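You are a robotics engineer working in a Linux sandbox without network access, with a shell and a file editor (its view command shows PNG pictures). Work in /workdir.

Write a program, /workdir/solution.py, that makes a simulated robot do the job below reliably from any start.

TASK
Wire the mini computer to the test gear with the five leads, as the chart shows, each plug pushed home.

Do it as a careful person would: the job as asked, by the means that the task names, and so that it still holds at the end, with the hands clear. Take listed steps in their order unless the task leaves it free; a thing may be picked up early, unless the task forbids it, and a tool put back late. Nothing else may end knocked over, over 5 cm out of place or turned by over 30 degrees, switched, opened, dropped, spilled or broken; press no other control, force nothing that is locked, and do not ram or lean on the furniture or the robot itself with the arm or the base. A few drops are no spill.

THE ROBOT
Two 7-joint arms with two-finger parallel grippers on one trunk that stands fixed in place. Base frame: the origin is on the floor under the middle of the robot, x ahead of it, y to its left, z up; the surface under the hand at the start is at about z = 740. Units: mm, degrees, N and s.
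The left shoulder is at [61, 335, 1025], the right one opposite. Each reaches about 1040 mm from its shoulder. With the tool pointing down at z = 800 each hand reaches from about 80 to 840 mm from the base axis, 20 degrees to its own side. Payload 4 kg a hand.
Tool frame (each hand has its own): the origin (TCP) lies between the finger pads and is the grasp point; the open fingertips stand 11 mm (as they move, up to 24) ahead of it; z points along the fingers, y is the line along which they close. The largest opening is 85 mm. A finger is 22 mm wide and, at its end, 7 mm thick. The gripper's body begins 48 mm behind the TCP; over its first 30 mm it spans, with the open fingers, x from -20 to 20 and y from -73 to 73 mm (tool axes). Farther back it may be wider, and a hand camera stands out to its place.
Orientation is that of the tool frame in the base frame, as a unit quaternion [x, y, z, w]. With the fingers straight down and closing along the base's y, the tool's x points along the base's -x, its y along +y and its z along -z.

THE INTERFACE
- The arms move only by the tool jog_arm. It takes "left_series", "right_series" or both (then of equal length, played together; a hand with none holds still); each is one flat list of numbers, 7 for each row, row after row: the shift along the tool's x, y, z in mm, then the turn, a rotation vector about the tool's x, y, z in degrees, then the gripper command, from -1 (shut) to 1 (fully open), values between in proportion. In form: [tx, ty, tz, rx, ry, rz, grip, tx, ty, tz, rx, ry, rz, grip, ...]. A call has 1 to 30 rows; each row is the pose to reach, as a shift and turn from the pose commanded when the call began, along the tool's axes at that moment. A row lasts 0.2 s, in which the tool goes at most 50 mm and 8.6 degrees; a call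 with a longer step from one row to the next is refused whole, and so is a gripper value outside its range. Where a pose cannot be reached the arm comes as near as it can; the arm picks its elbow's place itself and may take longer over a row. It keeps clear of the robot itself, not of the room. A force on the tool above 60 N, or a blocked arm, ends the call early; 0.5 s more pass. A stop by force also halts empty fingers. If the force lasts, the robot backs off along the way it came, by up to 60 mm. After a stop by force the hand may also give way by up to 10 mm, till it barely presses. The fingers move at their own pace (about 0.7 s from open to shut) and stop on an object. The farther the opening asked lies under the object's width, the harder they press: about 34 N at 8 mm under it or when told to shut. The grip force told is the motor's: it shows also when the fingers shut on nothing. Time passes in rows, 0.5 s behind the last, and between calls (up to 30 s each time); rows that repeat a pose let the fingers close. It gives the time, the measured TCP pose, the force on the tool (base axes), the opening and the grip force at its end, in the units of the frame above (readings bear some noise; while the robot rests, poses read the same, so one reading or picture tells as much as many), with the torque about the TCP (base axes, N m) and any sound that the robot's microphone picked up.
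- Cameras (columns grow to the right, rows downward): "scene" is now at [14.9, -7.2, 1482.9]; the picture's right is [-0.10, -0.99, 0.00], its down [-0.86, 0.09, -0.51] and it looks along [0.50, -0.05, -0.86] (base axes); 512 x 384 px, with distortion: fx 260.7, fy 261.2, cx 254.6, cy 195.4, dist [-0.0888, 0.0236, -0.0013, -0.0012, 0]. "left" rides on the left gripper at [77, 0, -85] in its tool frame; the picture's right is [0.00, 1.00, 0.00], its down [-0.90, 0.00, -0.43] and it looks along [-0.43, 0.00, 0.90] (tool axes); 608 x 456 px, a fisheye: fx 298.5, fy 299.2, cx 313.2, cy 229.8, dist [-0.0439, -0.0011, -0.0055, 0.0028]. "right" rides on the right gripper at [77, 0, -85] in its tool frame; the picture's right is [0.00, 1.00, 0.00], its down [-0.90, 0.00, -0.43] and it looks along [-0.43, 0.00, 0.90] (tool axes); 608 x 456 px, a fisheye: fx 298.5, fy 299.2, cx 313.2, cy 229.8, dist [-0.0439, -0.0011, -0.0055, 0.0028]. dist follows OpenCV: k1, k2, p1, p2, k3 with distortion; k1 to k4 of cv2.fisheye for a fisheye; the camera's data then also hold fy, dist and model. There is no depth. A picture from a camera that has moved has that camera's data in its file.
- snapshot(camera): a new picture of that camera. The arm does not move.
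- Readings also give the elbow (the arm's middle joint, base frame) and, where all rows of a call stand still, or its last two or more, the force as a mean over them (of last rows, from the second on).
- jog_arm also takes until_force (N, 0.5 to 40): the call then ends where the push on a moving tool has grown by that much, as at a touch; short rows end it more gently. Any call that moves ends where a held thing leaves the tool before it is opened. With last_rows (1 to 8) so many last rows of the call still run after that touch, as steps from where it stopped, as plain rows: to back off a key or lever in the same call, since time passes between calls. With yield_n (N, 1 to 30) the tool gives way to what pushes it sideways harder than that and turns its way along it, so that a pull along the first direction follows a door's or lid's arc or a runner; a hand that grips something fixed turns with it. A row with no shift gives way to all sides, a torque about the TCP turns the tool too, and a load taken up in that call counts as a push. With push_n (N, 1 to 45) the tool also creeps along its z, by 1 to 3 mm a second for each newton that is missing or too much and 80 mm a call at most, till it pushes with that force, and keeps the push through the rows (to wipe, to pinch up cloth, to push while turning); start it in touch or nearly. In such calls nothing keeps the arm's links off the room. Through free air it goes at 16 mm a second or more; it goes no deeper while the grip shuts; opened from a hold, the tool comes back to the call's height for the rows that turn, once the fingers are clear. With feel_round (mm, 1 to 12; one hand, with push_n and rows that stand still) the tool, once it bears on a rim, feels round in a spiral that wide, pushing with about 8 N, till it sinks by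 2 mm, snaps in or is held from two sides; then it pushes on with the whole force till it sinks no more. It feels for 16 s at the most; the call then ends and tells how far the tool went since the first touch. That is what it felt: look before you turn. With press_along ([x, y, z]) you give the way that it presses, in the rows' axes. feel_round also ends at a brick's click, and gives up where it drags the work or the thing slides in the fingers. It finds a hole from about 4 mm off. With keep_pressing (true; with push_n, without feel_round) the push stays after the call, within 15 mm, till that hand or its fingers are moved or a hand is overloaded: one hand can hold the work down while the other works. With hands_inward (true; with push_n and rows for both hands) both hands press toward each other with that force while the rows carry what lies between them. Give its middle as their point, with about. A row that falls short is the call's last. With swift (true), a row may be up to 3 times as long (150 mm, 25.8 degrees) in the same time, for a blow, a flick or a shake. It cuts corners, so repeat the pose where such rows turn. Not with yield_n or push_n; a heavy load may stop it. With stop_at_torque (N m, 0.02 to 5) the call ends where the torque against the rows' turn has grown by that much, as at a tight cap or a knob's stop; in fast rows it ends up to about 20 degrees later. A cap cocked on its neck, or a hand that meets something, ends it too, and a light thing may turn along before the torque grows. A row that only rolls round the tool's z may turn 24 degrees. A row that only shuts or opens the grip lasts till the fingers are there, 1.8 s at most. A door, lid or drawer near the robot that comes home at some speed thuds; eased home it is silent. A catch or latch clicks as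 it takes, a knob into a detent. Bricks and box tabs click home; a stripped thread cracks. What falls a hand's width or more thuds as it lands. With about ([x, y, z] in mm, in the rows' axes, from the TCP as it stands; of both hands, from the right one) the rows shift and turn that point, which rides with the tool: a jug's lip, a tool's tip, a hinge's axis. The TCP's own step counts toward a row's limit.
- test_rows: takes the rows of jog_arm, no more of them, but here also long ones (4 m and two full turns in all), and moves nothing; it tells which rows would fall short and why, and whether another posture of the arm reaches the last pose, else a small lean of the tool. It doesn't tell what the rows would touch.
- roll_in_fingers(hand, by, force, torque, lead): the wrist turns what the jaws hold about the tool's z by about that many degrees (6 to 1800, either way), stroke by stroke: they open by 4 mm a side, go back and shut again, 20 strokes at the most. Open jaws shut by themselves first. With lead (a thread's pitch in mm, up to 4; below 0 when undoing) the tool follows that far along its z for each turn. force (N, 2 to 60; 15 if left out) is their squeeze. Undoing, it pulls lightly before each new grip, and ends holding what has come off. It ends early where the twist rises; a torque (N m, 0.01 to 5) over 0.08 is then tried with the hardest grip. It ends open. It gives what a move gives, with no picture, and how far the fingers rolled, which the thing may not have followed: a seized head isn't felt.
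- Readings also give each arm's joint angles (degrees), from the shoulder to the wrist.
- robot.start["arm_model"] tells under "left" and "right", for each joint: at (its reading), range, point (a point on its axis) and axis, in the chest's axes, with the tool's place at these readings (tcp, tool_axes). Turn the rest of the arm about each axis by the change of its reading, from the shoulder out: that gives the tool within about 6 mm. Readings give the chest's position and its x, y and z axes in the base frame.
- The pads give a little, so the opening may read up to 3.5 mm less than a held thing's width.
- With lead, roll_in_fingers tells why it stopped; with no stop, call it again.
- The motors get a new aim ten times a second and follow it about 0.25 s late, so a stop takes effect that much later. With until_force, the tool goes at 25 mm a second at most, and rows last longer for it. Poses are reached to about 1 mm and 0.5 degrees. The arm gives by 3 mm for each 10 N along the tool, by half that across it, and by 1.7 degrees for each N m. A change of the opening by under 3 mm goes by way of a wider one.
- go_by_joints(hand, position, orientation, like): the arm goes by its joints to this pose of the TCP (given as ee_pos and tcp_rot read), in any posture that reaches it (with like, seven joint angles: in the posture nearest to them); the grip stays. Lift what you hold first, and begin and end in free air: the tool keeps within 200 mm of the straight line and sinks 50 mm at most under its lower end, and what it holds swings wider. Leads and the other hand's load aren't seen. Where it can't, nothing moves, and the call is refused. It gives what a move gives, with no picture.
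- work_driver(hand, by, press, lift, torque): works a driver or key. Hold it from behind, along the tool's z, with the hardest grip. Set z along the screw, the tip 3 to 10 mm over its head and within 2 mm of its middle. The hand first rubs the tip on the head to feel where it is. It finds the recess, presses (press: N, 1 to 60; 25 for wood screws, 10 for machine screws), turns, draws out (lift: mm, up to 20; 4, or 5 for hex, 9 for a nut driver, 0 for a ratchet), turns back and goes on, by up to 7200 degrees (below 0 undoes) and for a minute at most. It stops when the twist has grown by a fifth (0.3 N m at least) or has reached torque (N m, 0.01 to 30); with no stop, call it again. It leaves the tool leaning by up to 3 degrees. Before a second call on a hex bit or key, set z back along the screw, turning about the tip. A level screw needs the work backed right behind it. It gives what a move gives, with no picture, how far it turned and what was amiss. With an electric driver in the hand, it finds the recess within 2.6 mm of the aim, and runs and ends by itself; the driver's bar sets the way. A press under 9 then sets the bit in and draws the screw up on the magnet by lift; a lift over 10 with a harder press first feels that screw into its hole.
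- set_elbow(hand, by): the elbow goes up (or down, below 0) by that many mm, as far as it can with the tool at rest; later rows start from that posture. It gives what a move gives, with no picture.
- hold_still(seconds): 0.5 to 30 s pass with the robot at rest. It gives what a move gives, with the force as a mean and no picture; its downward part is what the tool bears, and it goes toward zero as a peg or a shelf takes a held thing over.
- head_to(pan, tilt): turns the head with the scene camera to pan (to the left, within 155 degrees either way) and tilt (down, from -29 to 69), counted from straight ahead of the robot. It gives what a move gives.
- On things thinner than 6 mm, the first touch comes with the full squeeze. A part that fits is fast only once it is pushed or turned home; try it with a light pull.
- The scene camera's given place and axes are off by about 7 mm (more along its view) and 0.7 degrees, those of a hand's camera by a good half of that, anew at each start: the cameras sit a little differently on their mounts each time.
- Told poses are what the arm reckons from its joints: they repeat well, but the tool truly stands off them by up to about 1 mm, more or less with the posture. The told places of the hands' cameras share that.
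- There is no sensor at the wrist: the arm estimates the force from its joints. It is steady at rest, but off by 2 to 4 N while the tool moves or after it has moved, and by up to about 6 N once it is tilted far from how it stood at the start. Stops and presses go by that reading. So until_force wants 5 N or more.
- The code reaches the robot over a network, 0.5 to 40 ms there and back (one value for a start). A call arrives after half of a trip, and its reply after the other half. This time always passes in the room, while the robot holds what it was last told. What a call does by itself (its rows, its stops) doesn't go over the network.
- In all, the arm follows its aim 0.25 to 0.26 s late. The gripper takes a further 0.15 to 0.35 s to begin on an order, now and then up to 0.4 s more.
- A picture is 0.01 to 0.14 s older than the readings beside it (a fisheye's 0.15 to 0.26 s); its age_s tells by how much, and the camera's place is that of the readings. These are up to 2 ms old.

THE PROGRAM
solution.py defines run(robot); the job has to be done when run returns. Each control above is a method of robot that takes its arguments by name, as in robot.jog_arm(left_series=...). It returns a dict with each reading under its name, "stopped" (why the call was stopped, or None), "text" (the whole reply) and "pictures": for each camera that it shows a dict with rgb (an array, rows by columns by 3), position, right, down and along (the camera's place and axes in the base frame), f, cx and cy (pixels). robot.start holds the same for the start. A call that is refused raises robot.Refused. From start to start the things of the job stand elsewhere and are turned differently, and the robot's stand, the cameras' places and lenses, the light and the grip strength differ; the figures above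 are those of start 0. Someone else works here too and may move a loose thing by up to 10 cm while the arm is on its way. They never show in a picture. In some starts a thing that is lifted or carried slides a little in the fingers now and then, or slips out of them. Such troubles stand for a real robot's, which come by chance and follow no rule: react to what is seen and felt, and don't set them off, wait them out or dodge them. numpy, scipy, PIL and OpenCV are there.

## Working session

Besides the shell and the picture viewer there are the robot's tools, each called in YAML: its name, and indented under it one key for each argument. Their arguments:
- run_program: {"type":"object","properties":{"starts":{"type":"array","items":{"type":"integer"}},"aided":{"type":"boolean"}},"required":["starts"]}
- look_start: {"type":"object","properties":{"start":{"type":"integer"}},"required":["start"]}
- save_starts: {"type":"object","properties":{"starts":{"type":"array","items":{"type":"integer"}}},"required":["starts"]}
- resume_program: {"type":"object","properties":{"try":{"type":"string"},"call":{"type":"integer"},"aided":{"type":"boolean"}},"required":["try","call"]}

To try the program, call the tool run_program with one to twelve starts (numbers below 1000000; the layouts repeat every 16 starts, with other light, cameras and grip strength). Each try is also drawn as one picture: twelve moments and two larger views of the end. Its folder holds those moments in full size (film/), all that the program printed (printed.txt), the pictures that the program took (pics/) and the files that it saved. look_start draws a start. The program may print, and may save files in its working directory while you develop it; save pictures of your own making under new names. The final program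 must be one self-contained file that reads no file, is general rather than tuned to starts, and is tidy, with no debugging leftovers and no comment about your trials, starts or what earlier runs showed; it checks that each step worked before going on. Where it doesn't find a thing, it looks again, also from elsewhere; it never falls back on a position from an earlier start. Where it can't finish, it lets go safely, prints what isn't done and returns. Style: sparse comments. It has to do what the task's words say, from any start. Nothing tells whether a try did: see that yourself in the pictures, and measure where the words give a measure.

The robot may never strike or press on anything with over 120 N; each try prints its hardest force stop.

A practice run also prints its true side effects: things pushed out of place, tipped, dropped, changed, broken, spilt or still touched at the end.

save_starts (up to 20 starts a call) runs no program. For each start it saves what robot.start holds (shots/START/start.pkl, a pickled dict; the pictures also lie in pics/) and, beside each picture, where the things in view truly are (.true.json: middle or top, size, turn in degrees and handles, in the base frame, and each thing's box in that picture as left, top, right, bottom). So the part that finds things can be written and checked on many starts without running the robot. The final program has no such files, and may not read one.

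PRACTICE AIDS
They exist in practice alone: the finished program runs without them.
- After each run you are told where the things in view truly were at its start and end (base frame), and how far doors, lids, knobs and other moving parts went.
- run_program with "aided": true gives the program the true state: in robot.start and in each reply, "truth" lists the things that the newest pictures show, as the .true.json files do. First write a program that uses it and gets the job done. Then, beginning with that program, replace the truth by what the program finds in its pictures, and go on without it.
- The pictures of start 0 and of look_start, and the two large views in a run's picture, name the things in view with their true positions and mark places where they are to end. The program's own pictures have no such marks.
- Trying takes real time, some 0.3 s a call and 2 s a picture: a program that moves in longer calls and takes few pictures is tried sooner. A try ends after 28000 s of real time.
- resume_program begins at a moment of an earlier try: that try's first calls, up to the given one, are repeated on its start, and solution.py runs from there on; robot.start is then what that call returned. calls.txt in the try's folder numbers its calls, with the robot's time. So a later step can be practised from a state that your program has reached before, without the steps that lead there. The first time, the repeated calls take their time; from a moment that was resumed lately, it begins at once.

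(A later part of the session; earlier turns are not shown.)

```bash
cd /workdir; cat dev/p1_core.py dev/p2_arm.py dev/p3_calib.py
```

```text
"""Wire the mini computer to the test gear with five leads."""
from itertools import combinations, permutations, product

import cv2
import numpy as np
from scipy import ndimage
from scipy.optimize import least_squares
from scipy.spatial.transform import Rotation

TABLE = 740.0
UP = np.array([0.0, 0.0, 1.0])

# Nominal place and axes of a hand camera in the tool frame.
MOUNT = np.array([77.0, 0.0, -85.0]), np.array([[0, -0.90283, -0.43], [1, 0, 0], [0, -0.43, 0.90283]])


def turn(vector):
    return Rotation.from_rotvec(vector, degrees=True).as_matrix()


def turn_between(a, b):
    """Rotation vector (degrees, in a's axes) that takes frame a to frame b."""
    return Rotation.from_matrix(a.T @ b).as_rotvec(degrees=True)


def frame(yaw, pitch=0.0, roll=0.0):
    """Axes of a plug: x to its nose, z up; pitch lifts the nose."""
    return turn([0, 0, yaw]) @ turn([0, -pitch, 0]) @ turn([roll, 0, 0])


def tool(yaw, tilt=0.0, roll=0.0):
    """Hand pointing down, its camera behind the heading; tilt leans the fingertips forward."""
    return frame(yaw, 0, roll) @ turn([0, -tilt, 0]) @ np.diag([-1.0, 1.0, -1.0])


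def angles(R):
    """Yaw, tilt and roll of a hand."""
    yaw, roll, tilt = Rotation.from_matrix(R @ np.diag([-1.0, 1.0, -1.0])).as_euler('ZXY', degrees=True)
    return np.array([yaw, -tilt, roll])


def wrap(angle):
    return (angle + 180.0) % 360.0 - 180.0


def heading(v):
    return float(np.degrees(np.arctan2(v[1], v[0])))


def unit(v):
    return v / (np.linalg.norm(v, axis=-1, keepdims=True) + 1e-12)


def grid(corner, down, right, height, width, step):
    """Points of a flat raster in space."""
    rows, columns = np.mgrid[:int(height / step) + 1, :int(width / step) + 1] * step
    return np.array(corner, float) + rows[..., None] * np.array(down, float) + columns[..., None] * np.array(right, float)


def finger_reach(opening):
    """How far the fingertips stand ahead of the TCP."""
    return np.sqrt(57.15 ** 2 - (opening / 2 - 5.5) ** 2) - 32.0


class Camera:
    def __init__(self, picture):
        self.rgb = picture['rgb']
        self.pos = np.array(picture['position'], float)
        u, _, vt = np.linalg.svd(np.array([picture['right'], picture['down'], picture['along']], float).T)
        self.R = u @ vt
        self.f = np.array([picture['f'], picture.get('fy', picture['f'])])
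        self.c = np.array([picture['cx'], picture['cy']])
        self.k = np.array(picture['dist'], float)
        self.fisheye = picture['model'] == 'fisheye'

    def pixels(self, q):
        """Pixels of points given in the camera's own axes."""
        k = self.k
        if self.fisheye:
            r = np.hypot(q[..., 0], q[..., 1]) + 1e-9
            t = np.minimum(np.arctan2(r, q[..., 2]), 1.5)
            s = t * t
            return q[..., :2] * (t * (1 + s * (k[0] + s * (k[1] + s * (k[2] + s * k[3])))) / r)[..., None] * self.f + self.c
        z = np.maximum(q[..., 2], 1.0)
        x, y = q[..., 0] / z, q[..., 1] / z
        s = x * x + y * y
        g = 1 + s * (k[0] + s * (k[1] + s * k[4]))
        return np.stack([x * g + 2 * k[2] * x * y + k[3] * (s + 2 * x * x),
                         y * g + k[2] * (s + 2 * y * y) + 2 * k[3] * x * y], -1) * self.f + self.c

    def project(self, points):
        return self.pixels((np.asarray(points, float) - self.pos) @ self.R)

    def shows(self, points):
        """Which points are inside a hand camera's picture and not behind the fingers."""
        q = (np.asarray(points, float) - self.pos) @ self.R
        px = self.pixels(q)
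        inside = ((px > 3) & (px < np.array(self.rgb.shape[1::-1]) - 4)).all(-1) & (q[..., 2] > 0.55 * np.linalg.norm(q, axis=-1))
        p, R = self.hand
        eye, ray = (self.pos - p) @ R, q @ (self.R.T @ R)
        at = eye + ray * ((eye[0] - 11) / np.maximum(-ray[..., :1], 1e-3))
        side = np.abs(at[..., 1]) - self.opening / 2
        return inside & ((at[..., 2] > finger_reach(self.opening) + 2 - 0.7 * np.maximum(side - 20, 0)) | ((side < 1) & (at[..., 2] > -12)))

    def on_table(self, points):
        """Which points have the free table behind them."""
        ray = np.asarray(points, float) - self.pos
        return self.table(self.pos + ray * ((TABLE - self.pos[2]) / ray[..., 2:]))

    def sample(self, points, image=None):
        """Picture values at a 2-D grid of points in space."""
        px = self.project(points).astype(np.float32)
        image = self.rgb if image is None else image
        return cv2.remap(image, px[..., 0], px[..., 1], cv2.INTER_LINEAR)


def between(poses, turning, step, angle):
    """Poses (position, axes) in short steps along a way; turning is the side to which the wrist has room."""
    stops = [np.r_[p, angles(R)] for p, R in poses]
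    for stop in stops:
        stop[3] = wrap(stop[3] - 90 * turning) + 90 * turning
    out = []
    for a, b in zip(stops, stops[1:]):
        n = max(1, int(np.ceil(max(np.linalg.norm((b - a)[:3]) / step, np.linalg.norm((b - a)[3:]) / angle))))
        out += [a + (b - a) * k / n for k in range(1, n + 1)]
    return [(v[:3], tool(*v[3:])) for v in out]


class Arm:
    """One arm: readings, moves in the base frame, and pictures with the camera's mount corrected."""

    PLAIN = [-20, 35, -60, 110, 50, 60, 90]
    FLIPPED = [-20, 35, -60, 110, -130, -60, -40]

    def __init__(self, robot, side):
        self.robot, self.side = robot, side
        self.sign = 1 if side == 'left' else -1
        self.shoulder = np.array([61.0, 335 * self.sign, 1025])
        self.mount, self.bias, self.turning, self.pops = MOUNT, np.zeros(3), 1, 0
        self.read(robot.start)
        told = self.R.T @ (robot.start['pictures'][side]['position'] - self.p)
        self.told_mount = np.array([76.8, 0.0, told[2]])
        self.opening = 85.0

    def read(self, reply):
        self.reply = reply
        self.p = np.array(reply[self.side + '_ee_pos']) + self.bias
        self.R = Rotation.from_quat(reply[self.side + '_tcp_rot']).as_matrix()
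        self.q = np.array(reply[self.side + '_joint angles'])
        self.force = np.array(reply[self.side + '_wrist_force'])
        self.width = reply[self.side + '_width']
        self.pops += self.heard('pop')

    def heard(self, *sounds):
        return sum(line.count(s) for line in self.reply.get('text', '').split('\n') if line.startswith('heard') for s in sounds)

    def holds(self, kind):
        return abs(self.width - kind.width) < 1.5

    def reaches(self, poses):
        return all(262 < np.linalg.norm(p - 309.5 * R[:, 2] - self.shoulder) < 700 for p, R in poses)

    def jog(self, steps, opening=None, **options):
        """Play steps (shift in base axes, turn in tool axes), all counted from the present pose."""
        self.opening = self.opening if opening is None else opening
        grip = float(np.clip(self.opening / 42.5 - 1, -1, 1))
        rows = [float(v) for shift, rot in steps for v in (*(self.R.T @ shift), *rot, grip)]
        self.read(self.robot.jog_arm(**{self.side + '_series': rows}, **options))
        return not self.reply['stopped'] and 'out of reach' not in self.reply['text']

    def move(self, *poses, opening=None, step=42.0, angle=7.5, settle=0, **options):
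        """Go through poses in straight lines. False if stopped or short."""
        todo = between([(self.p, self.R), *poses], self.turning, step, angle)
        todo += todo[-1:] * settle
        while todo:
            n = 1
            while n < min(len(todo), 30) and np.linalg.norm(turn_between(self.R, todo[n][1])) < 150:
                n += 1
            if not self.jog([(p - self.p, turn_between(self.R, R)) for p, R in todo[:n]], opening, **options):
                return False
            todo = todo[n:]
        return True

    def shift(self, by, opening=None, step=20.0, settle=0, **options):
        by = np.array(by, float)
        n = int(np.clip(np.ceil(np.linalg.norm(by) / step), 1, 30 - settle))
        return self.jog([(by * min(k, n) / n, (0, 0, 0)) for k in range(1, n + settle + 1)], opening, **options)

    def set_opening(self, opening):
        return self.shift([0, 0, 0], opening=opening)

    def stay(self, **options):
        return self.shift([0, 0, 0], settle=2, **options)

    def in_posture(self, turning):
        flipped = turning != self.sign
        return (self.q[5] < 0) == flipped and self.q[1] > 5 and self.q[2] < 0 and abs(self.q[4] + 40) < 175 and abs(self.q[6]) < 165

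    def take_posture(self, turning):
        """Put the wrist so that it has room to turn to the left (1) or right (-1). Starts in free air."""
        like = self.PLAIN if turning == self.sign else self.FLIPPED
        for x, y, z, tilt in ((420, 330, 1100, 10), (400, 430, 1080, 25), (380, 400, 1120, 0), (450, 520, 1120, 45), (420, 330, 1100, 10)):
            if self.in_posture(turning):
                break
            p, R = np.array([x, y * self.sign, z], float), tool(0, tilt)
            self.move((p, R))
            try:
                self.read(self.robot.go_by_joints(hand=self.side, position=[float(v) for v in p], like=like,
                                                  orientation=Rotation.from_matrix(R).as_quat().tolist()))
            except self.robot.Refused as refusal:
                log('refused', self.side, tilt, self.q, refusal)
        self.turning = self.sign if self.q[5] > 0 else -self.sign
        return self.turning == turning

    def look(self):
        camera = Camera(self.robot.snapshot(camera=self.side)['pictures'][self.side])
        # The picture's pose is steadier than the tool's reading, so the latter is tied to it.
        R = camera.R @ MOUNT[1].T
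        p = camera.pos - R @ self.told_mount
        self.bias = self.bias + 0.5 * (p - self.p)
        camera.hand = self.p, self.R = p, R
        camera.opening = float(np.clip(self.width, 0, 85))
        return self.correct(camera)

    def correct(self, camera):
        p, R = camera.hand
        camera.pos, camera.R = p + R @ self.mount[0], R @ self.mount[1]
        return camera


# Straight stretches of the open gripper's outline on one side, as a hand camera sees it (tool frame).
OUTLINE = np.array([
    [9.69, -49.86, 10.80, 9.48, -44.34, 11.00], [4.26, -42.46, 12.51, -7.66, -42.52, 12.50],
    [-10.99, -42.53, 3.36, -11.00, -42.54, -24.59], [6.59, -56.06, -22.93, 6.62, -55.97, -3.08],
    [6.76, -64.80, -30.82, 6.77, -59.75, -28.81], [11.52, -70.61, -64.63, 11.64, -72.95, -45.70],
    [16.28, -32.57, -43.62, 16.59, -22.27, -55.70], [16.47, -29.99, -64.91, 16.52, -36.98, -56.69],
    [9.49, -14.78, -46.49, 9.70, -8.51, -46.60]]).reshape(-1, 2, 3)


def lookup(image, px):
    px = px.astype(np.float32)
    return cv2.remap(image, px[..., 0], px[..., 1], cv2.INTER_CUBIC, borderMode=cv2.BORDER_REPLICATE)


def profiles(image, px, normals, reach):
    """Picture values along the normals through px, every quarter pixel."""
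    s = np.arange(-reach - 1, reach + 1.01, 0.25)
    side = normals[:, ::-1] * [-1, 1]
    return s, sum(lookup(image, (px + w * side)[:, None] + normals[:, None] * s[None, :, None]) for w in (-1, 0, 1)) / 3


def peaks(s, slope):
    """Place and height of each row's highest slope."""
    k = np.argmax(slope[:, 4:-4], 1) + 4
    a, b, c = (slope[np.arange(len(k)), k + i] for i in (-1, 0, 1))
    return s[k] + 0.25 * np.clip((a - c) / (2 * (a - 2 * b + c) - 1e-9), -1, 1), b


def fit_mount(cameras):
    """The true mount of a hand camera, from the open fingers in its pictures; None if they don't fit."""
    camera = cameras[0]
    greys = [c.rgb.astype(np.float32).mean(2) for c in cameras]
    ends = np.concatenate([OUTLINE, OUTLINE[:, ::-1] * [1, -1, 1]])
    t = np.linspace(0, 1, 8)[None, :, None]
    points = (ends[:, :1] * (1 - t) + ends[:, 1:] * t).reshape(-1, 3)
    along = np.repeat(unit(ends[:, 1] - ends[:, 0]), 8, 0)

    def seen(x, p=points):
        return camera.pixels((p - MOUNT[0] - x[:3]) @ (MOUNT[1] @ turn(x[3:6])))

    normals = unit(seen(np.zeros(6), points + 0.1 * along) - seen(np.zeros(6)))[:, ::-1] * [1, -1]
    smooth = cv2.GaussianBlur(np.log(np.max(greys, 0) + 20), (0, 0), 2)
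    shifts = np.stack(np.meshgrid(*[np.arange(-14.0, 14.1)] * 3), -1).reshape(-1, 3)
    px = camera.pixels((points - MOUNT[0] - shifts[:, None]) @ MOUNT[1])
    slope = lookup(cv2.Sobel(smooth, -1, 1, 0), px) * normals[:, 0] + lookup(cv2.Sobel(smooth, -1, 0, 1), px) * normals[:, 1]
    x = np.r_[shifts[np.argmax(slope.sum(1))], 0, 0, 0, 0]
    for reach in (5, 3, 2):
        px, index, edges = seen(x), [], []
        for grey in greys:
            s, values = profiles(grey, px, normals, reach)
            offset, height = peaks(s, 4 * ndimage.gaussian_filter1d(values, 3, order=1, mode='nearest'))
            index.append(np.flatnonzero(height > 8))
            edges.append((px + normals * offset[:, None])[index[-1]])
        index, edges = np.concatenate(index), np.concatenate(edges)
        if len(index) < 60:
            return None
        fit = least_squares(lambda x: np.r_[((seen(x)[index] - edges) * normals[index]).sum(1) + x[6], 0.2 * x[3:6]],
                            x, loss='cauchy', f_scale=0.25)
        x = fit.x
    return (MOUNT[0] + x[:3], MOUNT[1] @ turn(x[3:6])) if np.median(np.abs(fit.fun)) < 0.35 else None
```

```bash
cd /workdir; cat dev/p4_plug.py dev/p5_row.py
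```

```text
def prism(x0, x1, size0, size1, round_):
    """Corners of a solid between two cross-sections (width, height) along x."""
    a = np.radians(np.arange(0, 360, 22.5))
    ring = np.c_[np.cos(a), np.sin(a)] if round_ else np.array([[1, 1], [1, -1], [-1, -1], [-1, 1.0]])
    return np.concatenate([np.c_[np.full(len(ring), x), ring * size / 2] for x, size in ((x0, size0), (x1, size1))])


class Kind:
    """A lead and the shape of its plugs; a plug's origin is the middle of its body."""

    def __init__(self, name, length, width, height, nose, hole, hue):
        self.name, self.length, self.width, self.height, self.nose, self.hole, self.hue = name, length, width, height, nose, hole, hue
        self.round = width == height
        self.body = prism(-length / 2, length / 2, (width, height), (width, height), self.round)
        self.sleeve = prism(-length / 2, -length / 2 - 9, 7.0, 4.6, True)
        self.solid = np.r_[self.body, self.sleeve, prism(length / 2 + nose, length / 2 + nose, hole, hole, self.round)]
        self.tip = np.array([length / 2 + nose, 0, 0])
        self.tail = np.array([-length / 2 - 9, 0, 0])
        self.grip = length / 2 - 17


# hue: log(red / green) and log(blue / green) of the sheath, with the table's colour taken as neutral.
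KINDS = POWER, VIDEO, NET, USB, SOUND = (
    Kind('power', 28, 11, 11, 9, (6.3, 6.3), None),
    Kind('video', 30, 21, 11, 9, (15.3, 5.5), (0.17, 0.66)),
    Kind('net', 23, 15, 13, 12, (12.8, 8.8), (0.09, -1.0)),
    Kind('usb', 27, 17, 9, 10, (13.2, 5.6), (-0.38, 0.65)),
    Kind('sound', 26, 10, 10, 14, (4.5, 4.5), (-0.65, -0.33)))


def colour_maps(camera, table_points):
    """For each lead, how much each pixel looks like it (0 to 1)."""
    shown = camera.shows(table_points)
    table = np.median(camera.sample(table_points)[shown], 0) if shown.sum() > 20 else np.array([166.0, 153, 120])
    n = cv2.GaussianBlur((camera.rgb / table).astype(np.float32), (0, 0), 0.6)
    logs = np.log(n + 0.05)
    grey = np.array([-0.03, 0.08], np.float32)
    hue = np.stack([logs[..., 0] - logs[..., 1], logs[..., 2] - logs[..., 1]], -1) - grey
    maps = {}
    for kind in KINDS[1:]:
        own = (kind.hue - grey).astype(np.float32)
        maps[kind] = np.clip(hue @ own / (own @ own), 0, 1) * np.clip((unit(hue) @ unit(own) - 0.88) / 0.07, 0, 1)
    bright = n.max(-1)
    ground = np.clip(cv2.blur(cv2.morphologyEx(bright, cv2.MORPH_CLOSE, np.ones((41, 41))), (15, 15)), 0.5, 1.4)
    maps[POWER] = np.clip((0.8 - bright / ground) / 0.55, 0, 1) * np.clip(1.8 - 3 * np.max(list(maps.values()), 0), 0, 1)
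    return maps


def contour(camera, corners, p, R, spacing=2.0):
    """Points (plug frame) on the outline of a convex solid, their outward normals in the picture, and the outline."""
    px = camera.project(p + corners @ R.T)
    first = cv2.convexHull(px.astype(np.float32), returnPoints=False)[:, 0]
    second = np.roll(first, -1)
    edge = px[second] - px[first]
    normal = unit(edge)[:, ::-1] * [1, -1]
    normal *= np.sign(((px[first] - px.mean(0)) * normal).sum(1))[:, None]
    ends = np.cumsum(np.linalg.norm(edge, axis=1))
    count = int(np.clip(ends[-1] * np.linalg.norm(p - camera.pos) / camera.f[0] / spacing, 8, 80))
    at = np.interp((np.arange(count) + 0.5) / count * ends[-1], np.r_[0, ends], np.arange(len(ends) + 1))
    k, t = at.astype(int), (at % 1)[:, None]
    return corners[first[k]] * (1 - t) + corners[second[k]] * t, normal[k], (px[first], normal)


def beyond(px, outline):
    """How far pixels lie outside a convex outline."""
    corners, normals = outline
    return (px @ normals.T - (corners * normals).sum(1)).max(-1)


class Plug:
    def __init__(self, kind, p, R):
        self.kind, self.p, self.R, self.score = kind, np.array(p, float), R, 0.0

    def at(self, points):
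        return self.p + np.asarray(points, float) @ self.R.T

    @property
    def yaw(self):
        return heading(self.R[:, 0])

    @property
    def pitch(self):
        return float(np.degrees(np.arcsin(self.R[2, 0])))

    def moved(self, x):
        return Plug(self.kind, self.at(x[:3]), self.R @ turn(x[3:6]))

    def outline(self, camera):
        """Outline points of body and sleeve (plug frame), their pixels and their normals."""
        body, body_normals, body_hull = contour(camera, self.kind.body, self.p, self.R)
        sleeve, sleeve_normals, sleeve_hull = contour(camera, self.kind.sleeve, self.p, self.R)
        points, normals = np.r_[body, sleeve], np.r_[body_normals, sleeve_normals]
        px = camera.project(self.at(points))
        keep = np.r_[beyond(px[:len(body)], sleeve_hull) > 0.8,
                     (beyond(px[len(body):], body_hull) > 1) & (sleeve[:, 0] > self.kind.tail[0] + 0.5)]
        keep &= camera.shows(self.at(points)) & (self.kind is not POWER or self.p[2] > TABLE + 20 or camera.on_table(self.at(points)))
        return points[keep], px[keep], normals[keep]

    def match(self, camera, depth=1.6):
        """How well the picture shows this plug here, from 0 to 1; None if too little of it is in view."""
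        points, px, normals = self.outline(camera)
        if len(points) < 16:
            return None
        image = camera.maps[self.kind]
        reach = max(1.5, depth * camera.f[0] / np.linalg.norm(self.p - camera.pos))
        inner, outer = lookup(image, np.stack([px - reach * normals, px + reach * normals]))
        half = self.kind.length / 2
        axis = np.array([[x, 0, 0] for x in (-half - 11, -half - 7, -half - 3, -half / 2, 0, half / 2)])
        filled = lookup(image, camera.project(self.at(axis))[None])[0]
        return float(np.mean(np.clip(inner - outer, 0, 1)) * min(1.0, 0.3 + min(filled[:3].mean(), filled[3:].mean())))

    def fit(self, cameras, spread, reaches=(4.0, 2.5, 1.5)):
        """The plug moved onto its edges in the pictures; spread is how far each of the six moves may go."""
        x, spread = np.zeros(6), np.array(spread, float)
        for reach in reaches:
            found = []
            for camera in cameras:
                points, px, normals = self.moved(x).outline(camera)
                if len(points) < 12:
                    continue
                scale = camera.f[0] / np.linalg.norm(self.p - camera.pos)
                s, values = profiles(camera.maps[self.kind], px, normals, max(2, round(reach * scale)))
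                slope = -4 * ndimage.gaussian_filter1d(values, 3, order=1, mode='nearest')
                offset, height = peaks(s, slope * np.exp(-(s / s[-1]) ** 2 / 2))
                k = height > 0.07
                found.append((camera, points[k], (px + normals * offset[:, None])[k], normals[k]))
            if sum(len(f[1]) for f in found) < 12:
                break

            def misses(x):
                plug = self.moved(x)
                return np.concatenate([((c.project(plug.at(points)) - edges) * normals).sum(1) for c, points, edges, normals in found])
            for _ in range(3):
                r = misses(x)
                J = np.array([misses(x + d) - r for d in 0.05 * np.eye(6)]).T / 0.05
                w = 1 / (1 + (r / (0.5 * reach)) ** 2)
                x = x - np.linalg.solve(J.T @ (J * w[:, None]) + np.diag(spread ** -2), J.T @ (w * r) + x / spread ** 2)
        plug = self.moved(x)
        plug.score = max([m for m in (plug.match(c) for c in cameras) if m is not None], default=0.0)
        return plug


def lying(kind, xy, yaw, roll=0.0):
    return Plug(kind, [xy[0], xy[1], TABLE + (kind.width if roll else kind.height) / 2], frame(yaw, 0, roll))


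FLAT = (10, 10, 0.2, 0.5, 0.5, 15)


def guess_plug(kind, image, grid, seed):
    """The two likeliest ways, heading opposite, for a plug to lie near a cell of a top view."""
    half, side = kind.length / 2, kind.width / 2
    zones = [(1.0, [(x, y) for x in np.linspace(2 - half, half - 2, 5) for y in (2 - side, 0, side - 2)]),
             (-0.6, [(x, y) for x in np.linspace(-half - 8, half, 6) for y in (-side - 4, side + 4)]),
             (-0.6, [(half + x, y) for x in (4, 7, 11) for y in (-2, 2)]),
             (-0.3, [(-half - 6, y) for y in (-6.5, 6.5)]),
             (0.6, [(-half - x, 0) for x in (3, 6, 9, 13)])]
    points = np.array([complex(*p) for _, zone in zones for p in zone])
    weights = np.array([w / len(zone) for w, zone in zones for _ in zone])
    yaws = np.arange(0.0, 360, 10)
    shifts = np.array([complex(x, y) for x in (-9, -6, -3, 0, 3, 6, 9) for y in (-2, 0, 2)])
    centres = complex(*grid[seed][:2]) + np.exp(1j * np.radians(yaws))[:, None] * shifts
    at = (centres[..., None] + np.exp(1j * np.radians(yaws))[:, None, None] * points).reshape(-1, len(points))
    origin, down, right = (complex(*v[:2]) for v in (grid[0, 0], grid[1, 0] - grid[0, 0], grid[0, 1] - grid[0, 0]))
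    scores = (lookup(image, np.stack([((at - origin) / right).real, ((at - origin) / down).real], -1)) @ weights).reshape(centres.shape)
    best = np.argmax(scores.max(1))
    other = np.argmax(np.where(np.abs(wrap(yaws - yaws[best])) > 100, scores.max(1), -9))
    spots = [(centres[k, np.argmax(scores[k])], yaws[k]) for k in (best, other) if scores[k].max() > 0.5]
    return [lying(kind, (c.real, c.imag), yaw) for c, yaw in spots]


def follow(plug, cameras, steps):
    """Points, 5 mm apart, along the cable behind a lying plug, and how clearly the pictures show it."""
    bends = np.radians([-15, -7, -3, 0, 3, 7, 15])
    paths = np.r_[plug.at(plug.kind.tail)[:2], TABLE + 2][None, None]
    ways, scores = np.radians([plug.yaw + 180]), np.zeros(1)
    wide = [cv2.dilate(c.maps[plug.kind], np.ones((7, 7))) for c in cameras]
    for _ in range(steps):
        ways = ways[:, None] + bends
        ends = paths[:, -1:] + 5 * np.stack([np.cos(ways), np.sin(ways), 0 * ways], -1)
        seen = np.max([c.sample(ends, c.maps[plug.kind]) * c.shows(ends) for c in cameras], 0)
        agreed = np.min([np.maximum(c.sample(ends, image), ~c.shows(ends)) for c, image in zip(cameras, wide)], 0)
        seen *= 0.5 + np.minimum(agreed, 0.5)
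        scores = (scores[:, None] + np.where(cameras[0].table(ends), np.minimum(seen, 0.7), 0.2) - 5 * bends ** 2).ravel()
        ends, ways, order = ends.reshape(-1, 3), ways.ravel(), np.argsort(-scores)
        keys = np.round(np.c_[ends[order, :2] / 1.5, ways[order] / 0.08])
        keep = order[np.sort(np.unique(keys, axis=0, return_index=True)[1])[:200]]
        paths, ways, scores = np.concatenate([paths[keep // len(bends)], ends[keep, None]], 1), ways[keep], scores[keep]
    return paths[0], scores[0] / steps


def find_plugs(kind, cameras, grid):
    """Plugs of a kind that lie on the part of the table under a grid of 1.5 mm, best first."""
    grid = grid + UP * kind.height / 2
    found = []
    for camera in cameras:
        image = camera.sample(grid, camera.maps[kind]) * (camera.shows(grid) & camera.table(grid))
        if kind is POWER:
            image *= camera.on_table(grid)
        thick = cv2.GaussianBlur(image, (0, 0), 2)
        seeds = np.argwhere((thick > 0.55) & (thick == cv2.dilate(thick, np.ones((13, 13)))))
        for seed in sorted(map(tuple, seeds), key=lambda s: -thick[s])[:8]:
            if any(np.linalg.norm(plug.p - grid[seed]) < 9 and plug.score > 0.55 for plug in found):
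                continue
            for guess in guess_plug(kind, image, grid, seed):
                views = sorted(cameras, key=lambda c: np.linalg.norm(c.pos - guess.p) + 1000 * (guess.match(c) is None))[:2]
                found.append(guess.fit(views, FLAT))
                found[-1].score *= np.clip(0.25 + 1.7 * follow(found[-1], views, 8)[1], 0.4, 1)
    plugs = []
    for plug in sorted(found, key=lambda plug: -plug.score):
        if plug.score > 0.25 and not any(overlap(plug, other) for other in plugs):
            plugs.append(plug)
    return plugs


def with_slope(plug, cameras):
    """A plug that was taken to lie flat, at the slope that pictures from two sides show; its cable may prop it up."""
    ray, fits, scores = plug.p - cameras[0].pos, [], []
    for pitch, lift in ((0, 0), (0, 4), (8, 0), (-6, 0), (-11, 0), (-16, 0), (-22, 0), (-29, 0), (-37, 0)):
        guess = Plug(plug.kind, plug.p, frame(plug.yaw, pitch))
        guess.p += ray * (TABLE + lift - guess.at(plug.kind.solid)[:, 2].min()) / ray[2]
        fits.append(guess.fit(cameras, FLAT))
        scores.append(np.mean([fits[-1].match(c, 1.1) or 0 for c in cameras]))
    log(' slopes', (100 * np.array(scores)).round())
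    scores[0] += 0.03
    return fits[np.argmax(scores)] if max(scores) > 0.35 else plug


def overlap(a, b):
    along, across, _ = np.abs((a.p - b.p) @ b.R)
    return along < b.kind.length * 0.8 and across < b.kind.height * 0.8


# The gear stands in a row. Row frame: origin under the middle of the computer's face, x into it, y to the left.
# Boxes as (y from, y to, height): supply, screen, computer, switch, drive, speaker.
BOXES = ((286, 384, 76), (127, 263, 152), (-98, 98, 64), (-216, -124, 64), (-309, -241, 68), (-411, -333, 127))
SOCKET_HEIGHT = 38.0
LEAD_LENGTH = 430.0


class Socket:
    """places: where to search along the row. Of two like sockets, the chart's one has the shorter label."""

    def __init__(self, name, kind, places, dark_face=False):
        self.name, self.kind, self.places, self.dark_face = name, kind, places, dark_face
        self.p, self.plugged, self.misses, self.checks = None, False, 0, 0


def chart():
    return [Socket('computer POWER', POWER, [76]), Socket('computer VIDEO', VIDEO, [38]), Socket('computer NET', NET, [0]),
            Socket('computer USB', USB, [-38]), Socket('computer SOUND', SOUND, [-76]),
            Socket('bench supply MINI', POWER, [313, 357]), Socket('test screen VIDEO', VIDEO, [195], True),
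            Socket('network switch TEST', NET, [-149, -191], True), Socket('backup drive USB', USB, [-275]),
            Socket('test speaker INPUT', SOUND, [-372], True)]


def socket_pattern(socket, step):
    """A dark hole on a light face, or a bright rim on a dark one."""
    w, h = np.array(socket.kind.hole) / 2
    y, z = np.meshgrid(*[np.arange(-round((r + 3) / step), round((r + 3) / step) + 1) * step for r in (w, h)])
    out = np.hypot(y, z) - w if socket.kind.round else np.maximum(np.abs(y) - w, np.abs(z) - h)
    pattern = np.exp(-((out - 0.4) / 0.75) ** 2) - 0.15 * (out < 0) if socket.dark_face else np.tanh(out / 0.7)
    return pattern.astype(np.float32)


def face_view(camera, points):
    grey = camera.sample(points, np.log(camera.rgb.astype(np.float32).mean(2) + 8))
    return grey, camera.shows(points)


def socket_scores(socket, grey, shown, step):
    pattern = socket_pattern(socket, step)
    scores = cv2.matchTemplate(grey, pattern, cv2.TM_CCOEFF_NORMED)
    scores = np.pad(scores, [(n // 2, n // 2) for n in pattern.shape])
    return scores * cv2.erode(shown.astype(np.uint8), np.ones(pattern.shape))


def label_width(grey, row, column, step):
    """Width of the light lettering above a socket, in mm."""
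    band = grey[row - round(20 / step):row - round(13 / step), max(0, column - round(21 / step)):column + round(21 / step)]
    band = cv2.morphologyEx(band, cv2.MORPH_TOPHAT, np.ones((7, 7))).max(0)
    ink = np.flatnonzero(band > 0.45 * np.percentile(band, 80))
    return np.ptp(ink) * step if len(ink) else 0.0


class Row:
    def __init__(self, x, y):
        self.origin, self.R = np.array([x, y, TABLE]), np.eye(3)
        self.sockets = chart()

    def at(self, points):
        return self.origin + np.asarray(points, float) @ self.R.T

    def local(self, points):
        return (np.asarray(points, float) - self.origin) @ self.R

    @property
    def yaw(self):
        return heading(self.R[:, 0])

    def table(self, points):
        """Which points lie over the free table in front of the row."""
        x, y, _ = np.moveaxis(self.local(points), -1, 0)
        return (x < -2) & (x > -268) & (y > -452) & (y < 432)

    def top_grid(self, step):
        return self.at(grid([0, 450, 0], [-1, 0, 0], [0, -1, 0], 285, 915, step))

    def find_computer(self, camera):
        """Move the origin onto the computer's five sockets. True if they are in the picture."""
        step, best = 0.5, (0, None)
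        for x in np.arange(-50.0, 51, 1.0):
            points = self.at(grid([x, 150, SOCKET_HEIGHT + 9], [0, 0, -1], [0, -1, 0], 18, 300, step))
            view = face_view(camera, points)
            total = sum(np.roll(cv2.dilate(socket_scores(s, *view, step), np.ones((1, 3)))[18], round(s.places[0] / step))
                        for s in self.sockets[:5]) / 5
            best = max(best, (total.max(), points[18, np.argmax(total)]), key=lambda b: b[0])
        log('computer', *best)
        if best[0] < 0.55:
            return False
        self.origin = best[1] - UP * SOCKET_HEIGHT
        found = [self.spot(s, s.places[0], camera) for s in self.sockets[:5]]
        self.origin += np.median([p - self.at([0, s.places[0], SOCKET_HEIGHT]) for s, (_, p, _) in zip(self.sockets, found)], 0)
        for socket in self.sockets[:5]:
            socket.p = self.at([0, socket.places[0], SOCKET_HEIGHT])
        return True

    def spot(self, socket, place, camera):
        """How well a picture shows such a socket near a place, where, and how wide its label is (0 if hidden)."""
        step = 0.4
        points = self.at(grid([0, place + 32, SOCKET_HEIGHT + 28], [0, 0, -1], [0, -1, 0], 42, 64, step))
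        grey, shown = face_view(camera, points)
        scores = socket_scores(socket, grey, shown, step)[55:86, 60:101]
        row, column = np.array(np.unravel_index(np.argmax(scores), scores.shape)) + [55, 60]
        ray = points[row, column] - camera.pos
        label = label_width(grey, row, column, step) * shown[row - 50, column - 40:column + 40].all()
        log(' socket', socket.name, scores.max(), self.local(points[row, column]) - [0, place, 38], label)
        return scores.max(), camera.pos + ray * (TABLE + SOCKET_HEIGHT - camera.pos[2]) / ray[2], label

    def find_socket(self, socket, camera, least):
        """Set the socket's place if this picture shows it at least that clearly."""
        found = sorted((self.spot(socket, place, camera) for place in socket.places), key=lambda f: f[2])
        if min(f[0] for f in found) > least and (len(found) == 1 or 18 < found[0][2] < found[1][2] - 2.5 < 35):
            socket.p = found[0][1]


def guess_row(scene):
    """Rough place of the row from the blue network switch in a scene picture; None if it isn't there."""
    points = grid([850, 650, TABLE + 50], [-1, 0, 0], [0, -1, 0], 550, 1200, 2.0)
    top = scene.sample(points).astype(np.float32)
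    blue = ((top[..., 2] > 1.35 * top[..., 0]) & (top[..., 2] > 1.15 * top[..., 1])).astype(np.uint8)
    blue = cv2.morphologyEx(cv2.morphologyEx(blue, cv2.MORPH_CLOSE, np.ones((3, 3))), cv2.MORPH_OPEN, np.ones((15, 15)))
    _, _, stats, middles = cv2.connectedComponentsWithStats(blue)
    sized = [k for k in range(1, len(stats)) if 35 < stats[k, cv2.CC_STAT_WIDTH] < 62 and stats[k, cv2.CC_STAT_AREA] > 1000]
    log('blue', stats[1:].tolist())
    if not sized:
        return None
    column, row = middles[max(sized, key=lambda k: stats[k, cv2.CC_STAT_AREA])]
    x, y, _ = points[round(row), round(column)]
    return Row(x - 54, y + 168)
```

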